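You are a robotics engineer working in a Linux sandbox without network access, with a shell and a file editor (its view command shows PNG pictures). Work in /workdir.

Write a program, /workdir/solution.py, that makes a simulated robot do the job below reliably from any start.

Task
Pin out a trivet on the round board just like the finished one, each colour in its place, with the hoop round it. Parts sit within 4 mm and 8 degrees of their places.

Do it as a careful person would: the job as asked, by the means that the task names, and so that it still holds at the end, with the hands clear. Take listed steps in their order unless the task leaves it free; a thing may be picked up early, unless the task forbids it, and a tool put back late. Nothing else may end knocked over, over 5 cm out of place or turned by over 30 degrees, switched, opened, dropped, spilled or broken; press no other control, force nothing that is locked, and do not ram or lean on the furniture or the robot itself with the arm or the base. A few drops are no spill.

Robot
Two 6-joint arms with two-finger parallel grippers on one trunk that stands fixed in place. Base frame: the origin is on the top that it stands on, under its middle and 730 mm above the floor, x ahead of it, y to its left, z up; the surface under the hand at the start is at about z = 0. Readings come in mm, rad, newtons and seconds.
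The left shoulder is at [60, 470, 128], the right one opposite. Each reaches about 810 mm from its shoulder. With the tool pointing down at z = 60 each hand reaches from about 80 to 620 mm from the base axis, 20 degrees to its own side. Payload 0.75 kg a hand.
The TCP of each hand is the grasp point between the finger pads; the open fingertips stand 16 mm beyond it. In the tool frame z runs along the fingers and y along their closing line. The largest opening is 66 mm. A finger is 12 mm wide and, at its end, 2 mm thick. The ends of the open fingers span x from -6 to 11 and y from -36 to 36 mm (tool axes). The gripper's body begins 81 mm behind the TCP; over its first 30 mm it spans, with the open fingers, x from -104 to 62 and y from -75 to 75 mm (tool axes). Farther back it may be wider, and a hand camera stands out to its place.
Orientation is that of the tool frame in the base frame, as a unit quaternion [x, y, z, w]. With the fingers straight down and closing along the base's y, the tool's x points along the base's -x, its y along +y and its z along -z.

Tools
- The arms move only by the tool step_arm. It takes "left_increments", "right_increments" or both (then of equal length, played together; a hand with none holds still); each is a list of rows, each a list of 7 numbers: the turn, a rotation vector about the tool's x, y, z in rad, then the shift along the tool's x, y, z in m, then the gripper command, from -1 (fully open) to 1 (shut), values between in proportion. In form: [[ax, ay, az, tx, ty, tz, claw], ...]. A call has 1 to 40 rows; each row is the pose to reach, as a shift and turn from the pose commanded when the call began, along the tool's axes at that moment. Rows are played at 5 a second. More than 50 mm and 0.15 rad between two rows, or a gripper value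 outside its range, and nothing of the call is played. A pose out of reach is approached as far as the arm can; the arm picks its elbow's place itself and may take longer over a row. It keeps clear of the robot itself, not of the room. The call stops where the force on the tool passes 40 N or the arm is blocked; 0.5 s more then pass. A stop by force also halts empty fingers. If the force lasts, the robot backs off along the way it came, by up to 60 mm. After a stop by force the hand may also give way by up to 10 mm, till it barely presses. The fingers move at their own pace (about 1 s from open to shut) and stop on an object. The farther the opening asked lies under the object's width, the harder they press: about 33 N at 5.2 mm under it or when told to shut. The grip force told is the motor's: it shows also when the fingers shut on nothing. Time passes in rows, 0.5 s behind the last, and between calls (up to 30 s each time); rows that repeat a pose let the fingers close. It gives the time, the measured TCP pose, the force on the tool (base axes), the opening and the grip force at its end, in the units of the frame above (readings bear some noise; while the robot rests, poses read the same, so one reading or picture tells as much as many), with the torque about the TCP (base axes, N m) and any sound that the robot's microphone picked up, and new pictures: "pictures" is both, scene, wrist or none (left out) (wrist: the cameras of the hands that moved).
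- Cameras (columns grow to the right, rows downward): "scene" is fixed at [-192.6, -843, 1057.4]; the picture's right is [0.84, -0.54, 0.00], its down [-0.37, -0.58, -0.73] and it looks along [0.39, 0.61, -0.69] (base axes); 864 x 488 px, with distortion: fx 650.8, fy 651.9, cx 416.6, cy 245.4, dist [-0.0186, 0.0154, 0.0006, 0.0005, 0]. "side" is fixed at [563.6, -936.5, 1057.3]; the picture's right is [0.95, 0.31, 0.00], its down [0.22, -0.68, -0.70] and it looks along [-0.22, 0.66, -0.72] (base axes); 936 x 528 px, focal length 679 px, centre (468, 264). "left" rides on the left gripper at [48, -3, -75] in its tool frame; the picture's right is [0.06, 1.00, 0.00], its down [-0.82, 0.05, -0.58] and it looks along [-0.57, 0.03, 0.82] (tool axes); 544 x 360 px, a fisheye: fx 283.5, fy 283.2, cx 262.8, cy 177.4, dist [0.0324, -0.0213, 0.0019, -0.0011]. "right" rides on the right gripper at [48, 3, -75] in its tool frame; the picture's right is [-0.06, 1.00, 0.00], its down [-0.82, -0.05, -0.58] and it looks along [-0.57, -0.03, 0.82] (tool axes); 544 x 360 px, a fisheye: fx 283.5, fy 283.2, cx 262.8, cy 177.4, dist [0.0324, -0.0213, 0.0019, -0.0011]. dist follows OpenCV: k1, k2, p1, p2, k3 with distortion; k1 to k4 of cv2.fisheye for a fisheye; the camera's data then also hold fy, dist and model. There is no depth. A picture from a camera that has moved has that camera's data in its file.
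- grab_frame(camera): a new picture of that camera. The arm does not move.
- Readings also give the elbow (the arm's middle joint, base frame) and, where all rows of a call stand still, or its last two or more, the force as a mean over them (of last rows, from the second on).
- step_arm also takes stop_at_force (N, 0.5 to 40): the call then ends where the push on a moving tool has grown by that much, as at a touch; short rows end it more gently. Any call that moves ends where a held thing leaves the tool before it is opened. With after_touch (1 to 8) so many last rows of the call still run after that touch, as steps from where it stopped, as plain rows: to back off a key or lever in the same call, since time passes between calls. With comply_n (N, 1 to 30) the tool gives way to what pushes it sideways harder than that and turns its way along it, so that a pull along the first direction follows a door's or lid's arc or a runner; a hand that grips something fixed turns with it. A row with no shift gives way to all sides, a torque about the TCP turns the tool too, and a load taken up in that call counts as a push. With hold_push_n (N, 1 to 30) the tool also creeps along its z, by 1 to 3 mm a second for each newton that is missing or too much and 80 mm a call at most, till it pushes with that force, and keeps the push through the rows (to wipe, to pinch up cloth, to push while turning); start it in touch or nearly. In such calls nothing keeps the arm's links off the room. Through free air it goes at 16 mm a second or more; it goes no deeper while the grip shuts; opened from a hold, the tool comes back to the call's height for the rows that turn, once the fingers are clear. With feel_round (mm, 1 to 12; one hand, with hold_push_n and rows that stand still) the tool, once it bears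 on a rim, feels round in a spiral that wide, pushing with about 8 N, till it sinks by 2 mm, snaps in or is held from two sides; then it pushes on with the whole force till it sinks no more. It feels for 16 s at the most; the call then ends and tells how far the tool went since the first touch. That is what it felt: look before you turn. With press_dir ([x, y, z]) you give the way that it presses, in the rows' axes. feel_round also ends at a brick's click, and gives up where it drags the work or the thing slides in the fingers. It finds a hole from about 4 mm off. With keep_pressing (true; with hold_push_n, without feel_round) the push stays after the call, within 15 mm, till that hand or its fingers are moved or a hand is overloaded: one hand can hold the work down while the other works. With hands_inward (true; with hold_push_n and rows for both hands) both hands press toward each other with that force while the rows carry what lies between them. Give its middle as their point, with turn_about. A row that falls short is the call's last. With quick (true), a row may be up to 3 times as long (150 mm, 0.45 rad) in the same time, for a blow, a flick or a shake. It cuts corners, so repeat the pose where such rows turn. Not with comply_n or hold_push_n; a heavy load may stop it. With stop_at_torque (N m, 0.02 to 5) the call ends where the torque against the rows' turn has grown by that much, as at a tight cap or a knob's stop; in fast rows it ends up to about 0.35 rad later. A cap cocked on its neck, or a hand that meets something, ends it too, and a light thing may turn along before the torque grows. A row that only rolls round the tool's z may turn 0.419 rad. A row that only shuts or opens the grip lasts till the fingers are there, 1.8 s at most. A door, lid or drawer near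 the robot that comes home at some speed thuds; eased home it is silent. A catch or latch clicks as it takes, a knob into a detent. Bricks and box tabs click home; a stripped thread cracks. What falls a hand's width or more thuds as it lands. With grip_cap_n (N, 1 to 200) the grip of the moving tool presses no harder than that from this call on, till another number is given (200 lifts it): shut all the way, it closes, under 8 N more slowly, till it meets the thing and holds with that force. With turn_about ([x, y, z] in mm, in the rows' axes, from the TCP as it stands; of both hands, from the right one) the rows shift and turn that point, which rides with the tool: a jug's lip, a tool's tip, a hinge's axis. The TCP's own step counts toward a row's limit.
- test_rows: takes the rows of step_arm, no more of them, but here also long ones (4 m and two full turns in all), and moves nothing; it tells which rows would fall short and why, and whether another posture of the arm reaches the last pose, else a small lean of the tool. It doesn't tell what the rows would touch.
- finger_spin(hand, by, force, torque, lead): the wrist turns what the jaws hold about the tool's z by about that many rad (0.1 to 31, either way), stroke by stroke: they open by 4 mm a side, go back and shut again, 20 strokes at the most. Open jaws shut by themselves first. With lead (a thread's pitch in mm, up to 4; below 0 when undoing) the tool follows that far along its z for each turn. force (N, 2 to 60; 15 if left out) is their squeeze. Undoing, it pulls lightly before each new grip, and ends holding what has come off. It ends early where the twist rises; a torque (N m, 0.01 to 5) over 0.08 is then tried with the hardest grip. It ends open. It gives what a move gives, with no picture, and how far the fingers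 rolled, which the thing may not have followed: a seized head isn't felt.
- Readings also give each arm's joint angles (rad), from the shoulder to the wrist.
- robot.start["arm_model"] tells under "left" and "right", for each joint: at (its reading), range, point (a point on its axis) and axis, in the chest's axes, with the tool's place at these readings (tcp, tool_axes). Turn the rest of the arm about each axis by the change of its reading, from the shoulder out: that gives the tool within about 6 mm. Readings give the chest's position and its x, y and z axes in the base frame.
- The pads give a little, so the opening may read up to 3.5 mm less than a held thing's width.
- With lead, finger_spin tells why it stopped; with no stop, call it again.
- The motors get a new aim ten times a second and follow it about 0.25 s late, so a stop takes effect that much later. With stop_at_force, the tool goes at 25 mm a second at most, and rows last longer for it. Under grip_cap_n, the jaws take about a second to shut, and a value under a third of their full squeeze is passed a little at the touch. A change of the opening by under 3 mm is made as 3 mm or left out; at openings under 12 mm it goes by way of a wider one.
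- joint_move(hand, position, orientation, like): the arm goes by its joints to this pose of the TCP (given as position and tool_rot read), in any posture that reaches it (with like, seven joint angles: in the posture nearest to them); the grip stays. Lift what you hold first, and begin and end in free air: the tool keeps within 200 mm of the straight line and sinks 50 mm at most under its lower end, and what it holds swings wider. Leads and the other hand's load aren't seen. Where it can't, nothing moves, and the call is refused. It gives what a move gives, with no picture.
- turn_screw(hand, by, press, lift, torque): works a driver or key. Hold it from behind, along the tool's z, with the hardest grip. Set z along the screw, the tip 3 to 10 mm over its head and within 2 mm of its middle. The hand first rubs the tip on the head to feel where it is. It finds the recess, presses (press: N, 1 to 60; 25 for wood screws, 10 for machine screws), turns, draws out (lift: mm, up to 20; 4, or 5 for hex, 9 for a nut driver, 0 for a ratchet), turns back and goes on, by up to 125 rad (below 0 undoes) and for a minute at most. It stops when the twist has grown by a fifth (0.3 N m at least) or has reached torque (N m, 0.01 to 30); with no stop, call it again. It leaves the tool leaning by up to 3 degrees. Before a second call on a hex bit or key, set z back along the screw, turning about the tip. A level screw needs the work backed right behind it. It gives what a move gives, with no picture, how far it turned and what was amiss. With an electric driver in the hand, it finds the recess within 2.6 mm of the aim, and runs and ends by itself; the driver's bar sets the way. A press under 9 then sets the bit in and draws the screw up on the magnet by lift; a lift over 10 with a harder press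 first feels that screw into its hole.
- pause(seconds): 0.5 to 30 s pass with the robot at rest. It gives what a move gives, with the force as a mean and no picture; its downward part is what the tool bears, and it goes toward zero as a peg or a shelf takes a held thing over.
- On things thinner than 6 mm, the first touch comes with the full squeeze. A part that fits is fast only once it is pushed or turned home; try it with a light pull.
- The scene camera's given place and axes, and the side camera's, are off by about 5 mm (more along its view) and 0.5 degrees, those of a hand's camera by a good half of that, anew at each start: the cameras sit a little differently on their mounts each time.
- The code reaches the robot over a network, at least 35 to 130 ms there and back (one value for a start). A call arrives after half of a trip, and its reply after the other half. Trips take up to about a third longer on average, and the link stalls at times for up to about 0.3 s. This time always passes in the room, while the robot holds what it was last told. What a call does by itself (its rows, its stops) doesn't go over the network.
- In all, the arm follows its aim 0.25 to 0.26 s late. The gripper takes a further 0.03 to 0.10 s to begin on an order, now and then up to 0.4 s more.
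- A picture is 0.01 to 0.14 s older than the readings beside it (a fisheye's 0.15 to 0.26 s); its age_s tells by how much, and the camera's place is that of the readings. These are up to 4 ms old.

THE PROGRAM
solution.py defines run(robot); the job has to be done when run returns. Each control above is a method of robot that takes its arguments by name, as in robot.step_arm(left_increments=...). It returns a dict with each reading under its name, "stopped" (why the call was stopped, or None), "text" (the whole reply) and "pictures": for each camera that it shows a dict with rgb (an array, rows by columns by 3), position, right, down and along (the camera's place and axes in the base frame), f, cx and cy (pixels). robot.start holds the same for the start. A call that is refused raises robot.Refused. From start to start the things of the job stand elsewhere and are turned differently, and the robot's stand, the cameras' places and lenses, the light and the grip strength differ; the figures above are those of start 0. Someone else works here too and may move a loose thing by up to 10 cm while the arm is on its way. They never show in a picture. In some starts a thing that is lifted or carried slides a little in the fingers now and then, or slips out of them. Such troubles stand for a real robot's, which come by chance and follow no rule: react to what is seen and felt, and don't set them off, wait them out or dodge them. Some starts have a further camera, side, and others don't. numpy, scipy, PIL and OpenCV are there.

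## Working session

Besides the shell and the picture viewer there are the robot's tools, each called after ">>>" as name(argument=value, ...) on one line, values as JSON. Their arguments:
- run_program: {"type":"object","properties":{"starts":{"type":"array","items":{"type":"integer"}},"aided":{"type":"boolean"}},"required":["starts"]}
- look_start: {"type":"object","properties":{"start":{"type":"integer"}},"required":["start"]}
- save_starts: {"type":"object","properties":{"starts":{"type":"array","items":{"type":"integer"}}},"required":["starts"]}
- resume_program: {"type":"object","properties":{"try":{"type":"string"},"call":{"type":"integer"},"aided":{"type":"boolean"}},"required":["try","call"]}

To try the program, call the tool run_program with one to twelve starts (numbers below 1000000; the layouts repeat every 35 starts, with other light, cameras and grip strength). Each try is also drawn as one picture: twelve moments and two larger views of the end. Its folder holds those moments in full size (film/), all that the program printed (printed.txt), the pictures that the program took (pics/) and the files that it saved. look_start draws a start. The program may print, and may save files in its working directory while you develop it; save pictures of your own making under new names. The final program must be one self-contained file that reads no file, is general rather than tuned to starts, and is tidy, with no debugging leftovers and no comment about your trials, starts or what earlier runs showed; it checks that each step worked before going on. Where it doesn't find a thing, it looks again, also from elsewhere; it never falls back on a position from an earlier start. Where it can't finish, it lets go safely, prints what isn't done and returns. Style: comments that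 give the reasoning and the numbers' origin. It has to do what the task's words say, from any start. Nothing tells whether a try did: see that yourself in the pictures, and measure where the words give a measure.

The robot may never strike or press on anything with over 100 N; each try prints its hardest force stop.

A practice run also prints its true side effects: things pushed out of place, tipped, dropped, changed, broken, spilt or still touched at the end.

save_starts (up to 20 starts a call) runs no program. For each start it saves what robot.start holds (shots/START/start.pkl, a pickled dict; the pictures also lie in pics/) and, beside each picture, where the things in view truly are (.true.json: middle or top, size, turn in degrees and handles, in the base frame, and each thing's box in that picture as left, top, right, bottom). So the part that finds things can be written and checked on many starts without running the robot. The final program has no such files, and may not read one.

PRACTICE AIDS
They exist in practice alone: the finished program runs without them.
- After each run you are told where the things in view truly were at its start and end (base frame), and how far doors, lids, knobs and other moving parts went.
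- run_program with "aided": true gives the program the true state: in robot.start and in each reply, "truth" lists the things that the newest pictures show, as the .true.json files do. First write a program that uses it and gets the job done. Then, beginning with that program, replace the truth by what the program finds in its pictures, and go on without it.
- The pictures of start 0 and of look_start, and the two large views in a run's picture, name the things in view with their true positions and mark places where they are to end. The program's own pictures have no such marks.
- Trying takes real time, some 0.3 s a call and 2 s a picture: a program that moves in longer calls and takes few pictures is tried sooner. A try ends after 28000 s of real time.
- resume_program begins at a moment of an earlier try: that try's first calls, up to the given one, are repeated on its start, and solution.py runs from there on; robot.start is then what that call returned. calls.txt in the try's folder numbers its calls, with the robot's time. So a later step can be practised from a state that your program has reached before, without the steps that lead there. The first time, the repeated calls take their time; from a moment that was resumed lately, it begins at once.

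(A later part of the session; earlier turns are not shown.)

```bash
cd /workdir && cat dev/mk.sh && wc -l src/*.py && cat src/p1_base.py src/p2_arm.py
```

```text
#!/bin/sh
cd /workdir; if [ "$1" = final ]; then cat src/p[1-9]*.py > solution.py; else cat src/p[1-9]*.py dev/trace.py > solution.py; fi; python -m py_compile solution.py && wc -l solution.py
  188 src/p1_base.py
  269 src/p2_arm.py
  204 src/p3_board.py
  338 src/p4_parts.py
  136 src/p5_room.py
  302 src/p6_bench.py
  418 src/p7_job.py
 1855 total
"""Pin out a trivet on the round board like the finished one, and lay the hoop round it.

All lengths are in mm and all angles in rad; places are in the base frame unless a name says otherwise.
"""
import collections
import itertools

import cv2
import numpy as np

UP = np.array([0.0, 0.0, 1.0])
DEG = np.pi / 180


class Trouble(Exception):
    """A step did not work out; the message says which."""


# ---------------------------------------------------------------- geometry

def rot(vector):
    return cv2.Rodrigues(np.asarray(vector, float))[0]


def rotvec(R):
    return cv2.Rodrigues(np.ascontiguousarray(R))[0].ravel()


def nearest_rotation(M):
    u, _, v = np.linalg.svd(M)
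    return u @ v


def from_quaternion(q):
    q = np.asarray(q, float)
    return rot(unit(q[:3]) * 2 * np.arctan2(norm(q[:3]), q[3]))


def quaternion(R):
    vector = rotvec(R)
    return [*map(float, unit(vector) * np.sin(norm(vector) / 2)), float(np.cos(norm(vector) / 2))]


def norm(v):
    return np.linalg.norm(v, axis=-1)


def unit(v):
    v = np.asarray(v, float)
    return v / (norm(v)[..., None] + 1e-12)


def wrap(angle):
    return (angle + np.pi) % (2 * np.pi) - np.pi


def heading(angle):
    return np.stack([np.cos(angle), np.sin(angle), np.zeros_like(angle, float)], -1)


def bearing(v):
    return np.arctan2(v[..., 1], v[..., 0])


def turn_between(a, b):
    """The shortest rotation that takes direction a to direction b."""
    axis = np.cross(a, b)
    return rot(unit(axis) * np.arctan2(norm(axis), np.dot(a, b)))


def pointing(yaw, tilt=0.0, roll=0.0):
    """Tool axes with the fingers down and the camera looking along yaw; tilt swings the fingertips that way."""
    return rot([0, 0, yaw]) @ rot([0, -tilt, 0]) @ rot([roll, 0, 0]) @ np.diag([-1.0, 1.0, -1.0])


def solve(misfit, x, scale, rounds=5):
    """Least squares by Gauss and Newton from x; a misfit beyond scale counts for less.

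    Returns x, its information matrix and the misfits.
    """
    for _ in range(rounds):
        error = misfit(x)
        slopes = np.array([misfit(x + step) - error for step in np.eye(len(x)) * 1e-4]).T / 1e-4
        step = np.zeros(len(x))
        for _ in range(8):
            weighted = slopes.T / np.hypot(1, (error + slopes @ step) / scale) ** 1.5
            information = weighted @ slopes + 1e-9 * np.eye(len(x))
            step = np.linalg.solve(information, -weighted @ error)
        x = x + step
        if np.abs(step).max() < 0.01:
            break
    return x, information, misfit(x)


# ---------------------------------------------------------------- pictures

def sample(image, uv):
    """The image's values at the pixels uv; NaN outside it."""
    flat = np.nan_to_num(np.asarray(uv, np.float32), nan=-9).reshape(-1, uv.shape[-2], 2)
    out = cv2.remap(image, flat[..., 0], flat[..., 1], cv2.INTER_LINEAR,
                    borderMode=cv2.BORDER_CONSTANT, borderValue=(np.nan,) * 4)
    return out.reshape(uv.shape[:-1] + image.shape[2:])


def peaks(score):
    """For each row: where it is greatest, to a fraction of a sample, and that value."""
    k = np.clip(score.argmax(1), 1, score.shape[1] - 2)
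    before, top, after = (score[np.arange(len(k)), k + d] for d in (-1, 0, 1))
    return k + np.clip(0.5 * (before - after) / np.minimum(before - 2 * top + after, -1e-6), -1, 1), top


class View:
    """One picture with its camera's place p and axes R (columns: right, down, along)."""

    def __init__(self, picture):
        self.rgb = np.asarray(picture["rgb"]).astype(np.float32)
        self.p = np.array(picture["position"], float)
        self.R = nearest_rotation(np.array([picture["right"], picture["down"], picture["along"]], float).T)
        self.f = np.array([picture["f"], picture.get("fy", picture["f"])], float)
        self.c = np.array([picture["cx"], picture["cy"]], float)
        self.fisheye = picture.get("model") == "fisheye"
        self.k = np.array(picture.get("dist", np.zeros(5)), float)
        self.hidden = np.zeros(self.rgb.shape[:2], np.uint8)

    def pixels(self, Q):
        """Pixels of points given in the camera's own axes (OpenCV's lens models)."""
        k = self.k
        if self.fisheye:
            r = np.hypot(Q[..., 0], Q[..., 1]) + 1e-9
            t = np.arctan2(r, Q[..., 2])
            t2 = np.minimum(t * t, 2.0)     # the polynomial folds back beyond the picture's corners
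            bent = t * (1 + t2 * (k[0] + t2 * (k[1] + t2 * (k[2] + t2 * k[3]))))
            return Q[..., :2] * (bent / r)[..., None] * self.f + self.c
        depth = np.maximum(Q[..., 2], 1e-3)
        x, y = Q[..., 0] / depth, Q[..., 1] / depth
        r2 = np.minimum(x * x + y * y, 2.0)
        g = 1 + r2 * (k[0] + r2 * (k[1] + r2 * k[4]))
        return np.stack([x * g + 2 * k[2] * x * y + k[3] * (r2 + 2 * x * x),
                         y * g + k[2] * (r2 + 2 * y * y) + 2 * k[3] * x * y], -1) * self.f + self.c

    def project(self, P):
        return self.pixels((np.asarray(P, float) - self.p) @ self.R)

    def rays(self, uv):
        want = (np.asarray(uv, float) - self.c) / self.f
        m = want.copy()
        for _ in range(7):
            if self.fisheye:
                t = norm(m)[..., None] + 1e-9
                Q = np.concatenate([m * np.sin(t) / t, np.cos(t)], -1)
            else:
                Q = np.concatenate([m, np.ones_like(m[..., :1])], -1)
            m = m + want - (self.pixels(Q) - self.c) / self.f
        return unit(Q) @ self.R.T

    def at_height(self, uv, z):
        d = self.rays(uv)
        return self.p + d * ((z - self.p[2]) / np.minimum(d[..., 2], -1e-3))[..., None]

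    def cover(self, points, margin=2):
        """Marks the convex outline of these points as showing something else than is looked for."""
        points = points[(points - self.p) @ self.R[:, 2] > 0]
        if len(points):
            hull = cv2.convexHull(np.clip(self.project(points), -3000, 3000).round().astype(np.int32))
            cv2.fillConvexPoly(self.hidden, hull, 1)
            cv2.polylines(self.hidden, [hull], True, 1, 2 * margin)

    def visible(self, blur=0.7):
        """The picture with its grain smoothed and NaN where it is hidden."""
        image = cv2.GaussianBlur(self.rgb, (0, 0), blur)
        image[self.hidden > 0] = np.nan
        return image

    def moved(self, step, pivot):
        """The same picture with the camera shifted by step[:3] and turned by step[3:] about the pivot."""
        view = self.copy(False)
        turn = rot(step[3:])
        view.p, view.R = pivot + step[:3] + turn @ (self.p - pivot), turn @ self.R
        return view

    def copy(self, own_mask=True):
        view = object.__new__(View)
        view.__dict__.update(self.__dict__)
        if own_mask:
            view.hidden = self.hidden.copy()
        return view


# ---------------------------------------------------------------- arms

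JOINTS = [0, 1, 3, 4, 5, 6]     # the third of the seven readings belongs to no joint
# Measured by moving each joint to and fro: how far it trails its aim through friction, and how far it sags.
# The shoulder's figures hold with the hand 300 mm out, and grow in step with that lever.
FRICTION = np.array([2.2, 9.6, 4.2, 2.0, 3.5, 2.5]) * 1e-3
SAG = np.array([0, 12, 7, 0, 0, 0]) * 1e-3
FULL_OPENING = 66.0
TIP = 16.0                      # the fingertips stand this far beyond the TCP
# Outline of one finger as the hand camera sees it: tool x, distance outward from the pad, tool z.
# It runs from the tip along the outer edge, round the knuckle and back along the inner edge.
FINGER_OUTLINE = np.array([[8.2, 0, 16], [8.2, 2.2, 16], [17.2, 22.7, -30], [28, 26, -45], [26.5, 32, -45],
                           [22.5, 36.5, -45], [3, 46.5, -45], [-15, 74, -56], [-100, 200, -56], [-100, 8, -58],
                           [-20.8, 5.3, -36.5], [-1.6, 0, 16]])


class Arm:
    """One arm. Poses given to it and told by it are true ones: joint readings plus the calibrated offsets."""

    def __init__(self, robot, side):
        self.robot, self.side = robot, side
        start = robot.start
        model = start["arm_model"][side]
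        chest, axes = np.array(start["chest position"], float), np.array(start["chest axes"], float)
        self.at = np.array(model["at"])[JOINTS]
        self.limits = np.array(model["range"])[JOINTS]
        self.points = np.array(model["point"])[JOINTS] @ axes + chest
        self.axes = unit(np.array(model["axis"])[JOINTS] @ axes)
        self.tcp = np.array(model["tcp"]) @ axes + chest
        self.tool = nearest_rotation((np.array(model["tool_axes"]) @ axes).T)
        self.shoulder = self.points[1]
        self.hand_length = norm(self.tcp - self.points[4])
        self.reach = norm(self.points[2] - self.shoulder) + norm(self.points[4] - self.points[2])
        self.offsets, self.shift = np.zeros(6), np.zeros(3)     # of the joints and of the arm's foot
        self.sights, self.calibration = [], np.zeros(15)
        self.gains = np.ones(3, np.float32)                     # these take out the camera's colour cast
        self.read(start)
        self.aim = self.q.copy()            # the joints of the pose last commanded, in terms of readings
        self.aim_known = False
        self.learnt = np.zeros((2, 6))      # what this arm's moves have shown to be amiss in its slack
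        self.opening = FULL_OPENING         # asked of the fingers in every row; 0 shuts them on what is between them
        self.load, self.parked = None, False    # the load is a Part in tool axes
        camera = View(start["pictures"][side] if side in start["pictures"] else
                      robot.grab_frame(camera=side)["pictures"][side])
        p, R = self.pose()
        self.mount = self.given_mount = (R.T @ (camera.p - p), R.T @ camera.R)

    # Kinematics.

    def frames(self, q):
        """The TCP, the tool's axes, and each joint's point and axis at the joint angles q."""
        R, t, points, axes = np.eye(3), self.shift, [], []
        for point, axis, angle in zip(self.points, self.axes, q - self.at):
            points.append(R @ point + t)
            axes.append(R @ axis)
            turn = rot(axis * angle)
            R, t = R @ turn, R @ (point - turn @ point) + t
        return R @ self.tcp + t, R @ self.tool, np.array(points), np.array(axes)

    def forward(self, q):
        return self.frames(q)[:2]

    def inverse(self, p, R, q):
        """Joint angles for the pose by Newton's method from q; None where it does not converge."""
        for _ in range(40):
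            p1, R1, points, axes = self.frames(q)
            error = np.r_[p - p1, rotvec(R @ R1.T)]
            if norm(error[:3]) < 0.005 and norm(error[3:]) < 3e-5:
                return q
            step = np.linalg.lstsq(np.vstack([np.cross(axes, p1 - points).T, axes.T]), error, rcond=None)[0]
            q = q + step * min(1, 0.4 / np.abs(step).max())
        return None

    def posture(self, p, R):
        """Joint angles (elbow up) that hold the pose with room to spare for corrections, or None."""
        wrist = p - R[:, 2] * self.hand_length - self.shoulder - self.shift
        if norm(wrist) > self.reach - 7:
            return None
        swing = wrap(bearing(wrist) - bearing(self.points[4] - self.shoulder))
        q = self.at.copy()
        q[0] += swing * self.axes[0, 2]
        roll = self.forward(q)[1].T @ R
        q[5] = wrap(q[5] + np.arctan2(roll[1, 0] - roll[0, 1], roll[0, 0] + roll[1, 1]) * (self.axes[5] @ self.tool[:, 2]))
        q = self.inverse(p, R, q)
        if q is None:
            return None
        read = q - self.offsets
        # A wrist that is nearly straight (fifth joint near zero) would spin its two roll joints.
        inside = (read > self.limits[:, 0] + 0.06).all() and (read < self.limits[:, 1] - 0.06).all() and read[4] > 0.25
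        return q if inside else None

    def pose(self):
        return self.forward(self.joints())

    def camera_pose(self, p, R):
        return p + R @ self.mount[0], R @ self.mount[1]

    # Readings and pictures.

    def read(self, reply):
        side = self.side
        coarse = np.array(reply[side + "_joint angles"], float)[JOINTS]
        # The TCP's reading is much finer than those of the joints, which come in steps of 0.1 degree.
        q = self.inverse(reply[side + "_position"] + self.shift, from_quaternion(reply[side + "_tool_rot"]), coarse)
        self.q = q if q is not None and np.abs(q - coarse).max() < 0.02 else coarse
        self.width = float(reply[side + "_width"])

    def view(self, reply):
        """The hand camera's picture, placed by the calibrated arm, with the fingers marked as hidden."""
        view = View(reply["pictures"][self.side])
        view.rgb *= self.gains
        view.q, view.tool = self.q.copy(), self.pose()
        view.p, view.R = self.camera_pose(*view.tool)
        share = np.linspace(0, 1, 24)[:, None, None]
        outline = (FINGER_OUTLINE * (1 - share) + np.roll(FINGER_OUTLINE, -1, 0) * share).transpose(1, 0, 2).reshape(-1, 3)
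        for side in (-1, 1):
            finger = (outline + [0, self.width / 2, 0]) * [1, side, 1]
            polygon = view.pixels((finger - self.mount[0]) @ self.mount[1]).round().astype(np.int32)
            cv2.fillPoly(view.hidden, [polygon], 1)
            cv2.polylines(view.hidden, [polygon], True, 1, 7)
        return view

    def look(self):
        reply = self.robot.grab_frame(camera=self.side)
        return self.view(reply)

    # Motion.

    def play(self, aims, look=False, **options):
        """Commands these joint aims, one row each, and keeps track of where the command then stands."""
        aims = list(aims) + [aims[-1]] * (2 if look else 0)     # the picture is 0.26 s old: stand still for it
        reply, claw = None, float(1 - 2 * self.opening / FULL_OPENING)
        while aims:
            batch, aims = aims[:40], aims[40:]
            p0, R0 = self.forward(self.aim)
            rows = [[*map(float, rotvec(R0.T @ R)), *map(float, R0.T @ (p - p0) / 1000), claw]
                    for p, R in map(self.forward, batch)]
            if look and not aims:
                options["pictures"] = "wrist"
            try:
                reply = self.robot.step_arm(**{self.side + "_increments": rows}, **options)
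            except self.robot.Refused as refusal:
                raise Trouble(f"the {self.side} arm refused a move: {refusal}")
            self.read(reply)
            self.aim = batch[-1].copy()
            # Friction and sag account for 0.04 rad; after a stop or a short row the command is about where the arm is.
            fell_short = any("out of reach" in key for key in reply) or np.abs(self.aim - self.q).max() > 0.09
            if reply["stopped"] or fell_short:
                self.aim, self.aim_known = self.q.copy(), False
                raise Trouble(f"the {self.side} arm was stopped: {reply['stopped'] or 'it fell short'}")
        return self.view(reply) if look else None

    def fix_aim(self):
        """Rows count from the pose last commanded, which no reading tells; a move by the joints sets it outright."""
        p, R = self.forward(self.aim)
        try:
            reply = self.robot.joint_move(hand=self.side, position=list(map(float, p - self.shift)), orientation=quaternion(R),
                                          like=list(map(float, np.insert(self.aim, 2, 0))))
        except self.robot.Refused as refusal:
            raise Trouble(f"the {self.side} arm refused a move: {refusal}")
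        self.read(reply)
        self.aim_known, self.learnt = True, np.zeros((2, 6))

    def slack(self, q):
        """How far each joint's aim has to be off its reading q for it to slide backward (first row) or forward."""
        p, _, points, axes = self.frames(q)
        lever = -np.cross(axes, (p + points[4]) / 2 - points)[:, 2]
        scale = np.where(np.arange(6) == 1, np.maximum(np.abs(lever) / 300, 0.5), 1)
        return (np.outer([-1, 1], FRICTION) - SAG * np.sign(lever)) * scale + self.learnt

    def learn(self, direction, gain):
        """A joint that has been driven one way rests at that end of its slack, give or take 0.003 rad."""
        error = np.clip(self.aim - self.q - self.slack(self.q), -0.008, 0.008)
        # The other end moves along by half, as a wrong sag shifts both.
        change = gain * (error * (np.outer([-1, 1], direction) > 0)).sum(0)
        self.learnt = np.clip(self.learnt + change * (0.75 + 0.25 * np.outer([-1, 1], direction)), -0.015, 0.015)

    @staticmethod
    def shares(length, turn):
        """Parts of the way done after each row: 28 mm or 0.11 rad a row at most, easing in and out."""
        count = int(1.35 * max(length / 28, turn / 0.11)) + 2
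        pace = np.minimum(1, np.sin(np.pi * (np.arange(count) + 0.5) / count) * 1.6)
        return np.cumsum(pace) / pace.sum()

    def line(self, q, p1, R1):
        """Joint angles along the straight way from the posture q to a pose; None if it leaves the arm's reach."""
        p0, R0 = self.forward(q)
        turn, path = rotvec(R0.T @ R1), []
        for share in self.shares(norm(p1 - p0), norm(turn)):
            q = self.inverse(p0 + (p1 - p0) * share, R0 @ rot(turn * share), q)
            if q is None:
                return None
            path.append(q)
        return path

    def swing(self, q0, q1):
        """Joint angles along the way on which all joints turn evenly; it never leaves their ranges."""
        poses = [self.forward(q) for q in np.linspace(q0, q1, 7)]
        length = max(norm(b[0] - a[0]) for a, b in zip(poses, poses[1:])) * 6
        turn = max(norm(rotvec(a[1].T @ b[1])) for a, b in zip(poses, poses[1:])) * 6
        return [q0 + (q1 - q0) * share for share in self.shares(length, turn)]

    def joints(self):
        return self.q + self.offsets

    def follow(self, path, look=False):
        """Plays a path of true joint angles; each joint is led by its friction, the way it is going."""
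        if path is None:
            raise Trouble(f"the {self.side} arm cannot reach its goal")
        q, (low, high) = self.q, self.slack(self.q)
        aims, direction = [], np.clip((2 * (self.aim - q) - low - high) / np.maximum(high - low, 0.001), -1, 1)
        for true in path:
            direction = np.clip(direction + (true - self.offsets - q) / 0.002, -1, 1)
            q = true - self.offsets
            low, high = self.slack(q)
            aims.append(q + (low + high + direction * (high - low)) / 2)
        view = self.play(aims, look)
        self.learn(np.trunc(direction), 0.25)
        return view

    def go(self, p, R, look=False):
        return self.follow(self.line(self.joints(), p, R), look)

    def levers(self, q, point):
        """Where a point of the tool (tool axes) is, and how each of the first three joints moves it."""
        p, R, points, axes = self.frames(q)
        return p + R @ point, np.cross(axes[:3], p + R @ point - points[:3])

    def shifted(self, q, point, way):
        """The posture q with a point of the tool moved this way by the first three joints alone."""
        goal = self.levers(q, point)[0] + way
        for _ in range(3):
            at, levers = self.levers(q, point)
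            q = q + np.r_[np.linalg.solve(levers.T, goal - at), 0, 0, 0]
        return q

    def nudge(self, point, goal):
        """A short move of a point of the tool by the first three joints: those of the wrist stick and jump."""
        at, levers = self.levers(self.joints(), point)
        step = self.shifted(self.joints(), point, goal - at) - self.joints()
        # A joint that has under 0.3 mm to add is left alone, as is its slack.
        direction = np.sign(step) * np.r_[np.abs(step[:3]) * norm(levers) > 0.3, 0, 0, 0]
        # The slack is taken up first; a joint that already pushes the right way keeps that push.
        low, high = self.slack(self.q)
        first = self.aim + direction * np.maximum(0, direction * (self.q + np.where(direction > 0, high, low) - self.aim))
        count = int(np.clip(norm(goal - at) / 1.1, 1, 6))    # about 5 mm a second gives the steadiest way
        self.play([first + step * np.abs(direction) * k / count for k in range(count + 1)])
        self.learn(direction, 0.5)

    def place_of(self, point):
        p, R = self.pose()
        return p + R @ point

    def settle(self, point, goal, across, height, tries):
        """Nudges until the point is that close to the goal; tells whether it got there."""
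        for attempt in range(tries + 1):
            error = goal - self.place_of(point)
            if norm(error[:2]) < across and abs(error[2]) < height:
                return True
            if attempt < tries:
                self.nudge(point, goal)
        return False

    def grip(self, opening, look=False):
        """Moves the fingers alone. They need 1 s for their whole way, and up to 0.5 s to begin."""
        self.opening = min(opening, FULL_OPENING)
        return self.play([self.aim] * (4 + int(abs(self.opening - self.width) / FULL_OPENING * 5)), look)
```

```bash
cd /workdir && cat src/p3_board.py
```

```text
# ---------------------------------------------------------------- the round board

# The board's make, measured in hand camera pictures from many sides.
BOARD_RADIUS, BOARD_HEIGHT, BOARD_CHAMFER = 105.7, 18.0, 1.1
PIN_HEIGHT, PIN_RADIUS, PIN_CONE = 19.8, 1.5, 2.5
SIXTHS = np.arange(6) * 60 * DEG
# The centre pin, six more for rosettes and six for beads, in the board's axes.
PINS = np.vstack([np.zeros(3), 57.15 * heading(SIXTHS + 30 * DEG), 75.2 * heading(SIXTHS)])
SCREWS = 99.6 * heading(SIXTHS) + 0.7 * UP
WOOD = np.array([1.25, 1.0, 0.68])      # its red, green and blue, as a camera without a colour cast shows them
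PIVOT = 100.0       # a camera's pose is varied about a point this far ahead of it, where the fingertips are


def ring(radius, z, count=12):
    return radius * heading(np.arange(count) * 2 * np.pi / count) + z * UP


PIN_SHAPE = np.vstack([ring(PIN_RADIUS, 0), ring(PIN_RADIUS, PIN_HEIGHT - PIN_CONE), ring(0.6, PIN_HEIGHT)])


def warmth(rgb):
    """Red against blue: about 0.27 on wood, 0 on white and below 0 on the table."""
    return (rgb[..., 0] - rgb[..., 2]) / (rgb.sum(-1) + 30)


def board_candidates(view):
    """(score, place) for the spots of the table that look most like a wooden disc of the board's size."""
    cell = 5.0
    grid = np.stack([*np.meshgrid(np.arange(0, 750, cell), np.arange(-550, 550, cell), indexing="ij")], -1)
    grid = np.dstack([grid, np.full(grid.shape[:2], BOARD_HEIGHT)])
    rgb = sample(view.visible(), view.project(grid))
    # Dark pixels are arms, which tell nothing about what lies behind them.
    wood = np.nan_to_num(np.clip((warmth(rgb) - 0.1) / 0.05, -1, 1) * (rgb.sum(-1) > 200)).astype(np.float32)
    r = np.hypot(*np.meshgrid(*[np.arange(-28, 29) * cell] * 2))
    inside, outside = (r < BOARD_RADIUS - 6) * (0.3 + r / BOARD_RADIUS), (r > BOARD_RADIUS + 6) & (r < BOARD_RADIUS + 28)
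    kernel = inside / inside.sum() - outside / outside.sum()
    score = cv2.filter2D(wood, -1, kernel.astype(np.float32) / 2, borderType=cv2.BORDER_CONSTANT)
    found = []
    for _ in range(2):
        best = np.unravel_index(score.argmax(), score.shape)
        found.append((float(score[best]), grid[best]))
        score[norm(grid - grid[best]) < BOARD_RADIUS] = -1
    return found


class Board:
    """The round board: the middle of its top, and its turn."""

    def __init__(self, centre, yaw=0.0):
        self.centre, self.yaw = np.array(centre, float), yaw

    def world(self, local):
        return self.centre + local @ rot([0, 0, self.yaw]).T

    def rim_marks(self, view, image, reach):
        """Points of the rim with the pixel where wood gives way to table, up to reach pixels from where expected."""
        out = heading(np.arange(0, 360, 2) * DEG)
        # Where the board's side faces the camera its outline is the foot, which lies in shade and counts for less.
        foot = out @ (view.p - self.centre) > BOARD_RADIUS
        P = self.centre + out * BOARD_RADIUS - np.where(foot, BOARD_HEIGHT, BOARD_CHAMFER)[:, None] * UP
        uv = view.project(P)
        along = unit(view.project(P + 0.1 * np.cross(UP, out)) - uv)
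        normal = along[:, ::-1] * [1, -1]
        normal *= np.sign(((view.project(P + out) - uv) * normal).sum(1))[:, None]
        steps = np.arange(-reach - 3, reach + 3.01, 0.5)
        line = uv[:, None] + normal[:, None] * steps[:, None]
        rgb = np.mean([sample(image, line + k * along[:, None]) for k in (-1.5, 0, 1.5)], 0)
        red = rgb[..., 0] - rgb[..., 2]
        at, _ = peaks(np.nan_to_num(red[:, 4:-8] - red[:, 8:-4]))
        rows, k = np.arange(len(P)), at.round().astype(int)
        inner, outer = rgb[rows, k], rgb[rows, k + 12]
        good = (warmth(inner) > 0.1) & (warmth(outer) < warmth(inner) - 0.15) & (outer.sum(1) > 150)
        seen = uv + normal * (at / 2 - reach)[:, None]
        return [(P[good], seen[good], normal[good] * np.where(foot, 0.15, 0.5)[good, None])]

    @staticmethod
    def brass(view):
        """High on the pins: they are darker than the wood in blue more than in red, which the grain is not."""
        return 0.5 * np.log(view.rgb[..., 0] + 15) - np.log(view.rgb[..., 2] + 15)

    def pin_marks(self, view, brass, reach):
        """The middle of each pin in view, with the pixel where a drawing of the pin matches best."""
        marks = []
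        for foot in self.world(PINS):
            outline = view.project(foot + PIN_SHAPE)
            low, high = np.floor(outline.min(0) - 3).astype(int), np.ceil(outline.max(0) + 4).astype(int)
            if (low < reach).any() or (high + reach > brass.shape[::-1]).any():
                continue
            drawing = np.zeros((high - low)[::-1] * 4, np.uint8)
            hull = cv2.convexHull(((outline - low + 0.5) * 4 - 0.5).astype(np.float32))
            cv2.fillConvexPoly(drawing, (hull * 16).round().astype(np.int32), 255, cv2.LINE_8, 4)
            drawing = cv2.resize(drawing.astype(np.float32), tuple(map(int, high - low)), interpolation=cv2.INTER_AREA)
            drawing = cv2.GaussianBlur(drawing, (0, 0), 0.9)
            if view.hidden[low[1]:high[1], low[0]:high[0]][drawing > 1].any():
                continue
            match = cv2.matchTemplate(brass[low[1] - reach:high[1] + reach, low[0] - reach:high[0] + reach],
                                      drawing, cv2.TM_CCOEFF_NORMED)
            y, x = np.unravel_index(match.argmax(), match.shape)
            if match[y, x] < 0.72 or not (0 < x < 2 * reach and 0 < y < 2 * reach):
                continue
            m = match[y - 1:y + 2, x - 1:x + 2].astype(float)
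            twist = (m[2, 2] + m[0, 0] - m[0, 2] - m[2, 0]) / 4
            bend = np.array([[m[1, 2] + m[1, 0] - 2 * m[1, 1], twist], [twist, m[2, 1] + m[0, 1] - 2 * m[1, 1]]])
            fine = np.linalg.lstsq(bend, [(m[1, 0] - m[1, 2]) / 2, (m[0, 1] - m[2, 1]) / 2], rcond=None)[0]
            middle = foot + UP * PIN_HEIGHT / 2
            marks.append(point_mark(middle, view.project(middle) + np.clip(fine, -1, 1) + [x - reach, y - reach], 1.0))
        return marks

    def screw_marks(self, view, image):
        """Each screw head in view, with the middle of its grey patch in the wood."""
        steps = np.arange(-4.5, 4.51, 0.25)
        patch = np.stack([*np.meshgrid(steps, steps), np.zeros((len(steps),) * 2)], -1)
        patch = patch[norm(patch) < 4.5]
        marks = []
        for screw in self.world(SCREWS):
            rgb = sample(image, view.project(screw + patch))
            if not np.isfinite(rgb).all():
                continue
            grey = -warmth(rgb)
            low, high = np.percentile(grey, [15, 85])
            weight = np.clip((grey - low) / (high - low + 1e-6), 0.3, 0.7) - 0.3
            if high - low > 0.08 and weight[norm(patch) > 4.1].mean() < 0.08:
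                marks.append(point_mark(screw, view.project(screw + weight @ patch / weight.sum()), 0.6))
        return marks

    def locate_camera(self, view, reaches, spread):
        """The view with its camera's pose refitted to rim, pins and screws, and how many pins and screws it used.

        reaches: the search width in pixels of each round; spread: how far off (mm, rad) the pose may be.
        """
        image, brass, step, spots = view.visible(), self.brass(view), np.zeros(6), []
        sigma = np.repeat(spread, 3)
        pivot = view.p + view.R[:, 2] * PIVOT
        for reach in reaches:
            now = view.moved(step, pivot)
            spots = self.pin_marks(now, brass, reach + 2) if reach <= 10 else []
            spots += self.screw_marks(now, image) if reach <= 3 else []
            P, seen, weight = map(np.concatenate, zip(*self.rim_marks(now, image, reach), *spots))

            def misfit(x):
                # Marks are good to about 0.3 px.
                return np.r_[((view.moved(x * sigma, pivot).project(P) - seen) * weight).sum(1), 0.3 * x]

            x, information, _ = solve(misfit, step / sigma, 0.5, 3)
            step = x * sigma
        view = view.moved(step, pivot)
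        view.covariance = np.linalg.inv(information / 0.3 ** 2) * np.outer(sigma, sigma)
        return view, sum(norm(view.project(P[0]) - seen[0]) < 1.2 for P, seen, _ in spots)

    def colour_seen(self, view):
        """The red, green and blue of the empty board's top, as shares of its green."""
        rgb = sample(view.visible(), view.project(self.centre + np.vstack([ring(r, 0, 30) for r in (20, 40, 66, 88)])))
        return np.nanmedian(rgb / (rgb[:, 1:2] + 1), 0)

    def turn_seen(self, view):
        """The turn, within 30 degrees of its own, at which the pins show best in this view."""
        brass = self.brass(view)
        ridge = cv2.GaussianBlur(brass, (0, 0), 1.5) - cv2.GaussianBlur(brass, (0, 0), 6)
        ridge[cv2.dilate(view.hidden, np.ones((13, 13), np.uint8)) > 0] = 0
        ridge = cv2.dilate(np.clip(ridge, 0, 0.15), np.ones((5, 5), np.uint8))
        turns = np.arange(-30, 30) * DEG
        P = np.array([Board(self.centre, self.yaw + turn).world(PINS[1:]) for turn in turns]) + UP * PIN_HEIGHT / 2
        return turns[np.nan_to_num(sample(ridge, view.project(P))).sum(1).argmax()]


def point_mark(point, pixel, weight):
    return np.array([point, point]), np.array([pixel, pixel]), np.eye(2) * weight


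class Sight:
    """A hand camera's pose in the board's axes, with the joint readings that go with it."""

    def __init__(self, view, board):
        turn = rot([0, 0, board.yaw])
        self.q, self.R, self.colour = view.q, turn.T @ view.R, board.colour_seen(view)
        self.pivot = turn.T @ (view.p - board.centre) + self.R[:, 2] * PIVOT
        both = np.kron(np.eye(2), turn)
        # The gears' play adds about 0.3 mm and 1.5 mrad to the doubt that the picture leaves.
        doubt = both.T @ view.covariance @ both + np.diag([0.3] * 3 + [0.0015] * 3) ** 2
        self.weights = np.linalg.cholesky(np.linalg.inv(doubt)).T

    def misfit(self, arm, board):
        turn = rot([0, 0, -board.yaw])
        p, R = arm.camera_pose(*arm.forward(self.q + arm.offsets))
        return self.weights @ np.r_[turn @ (p + R[:, 2] * PIVOT - board.centre) - self.pivot, rotvec(turn @ R @ self.R.T)]


def calibrate(arms, board):
    """Fits the arms' joint offsets, feet and camera mounts, and the board's place, to the arms' sights of it."""
    # Expected sizes: joints off by some degrees, the foot by some mm, the camera by 3 mm and 0.3 degrees.
    sigma = np.r_[[4 * DEG] * 6, 6, 6, 2, [3.0] * 3, [0.35 * DEG] * 3]
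    arms = [arm for arm in arms if arm.sights]

    def misfit(x):
        board.centre, board.yaw = np.r_[x[:2], BOARD_HEIGHT], x[2] / 100
        for arm, own in zip(arms, x[3:].reshape(-1, len(sigma))):
            arm.calibration, (arm.offsets, arm.shift, shift, turn) = own.copy(), np.split(own * sigma, [6, 9, 12])
            arm.mount = (arm.given_mount[0] + shift, rot(turn) @ arm.given_mount[1])
        return np.concatenate([sight.misfit(arm, board) for arm in arms for sight in arm.sights] + [x[3:]])

    start = np.concatenate([board.centre[:2], [board.yaw * 100]] + [arm.calibration for arm in arms])
    solve(misfit, start, 3.0)
```

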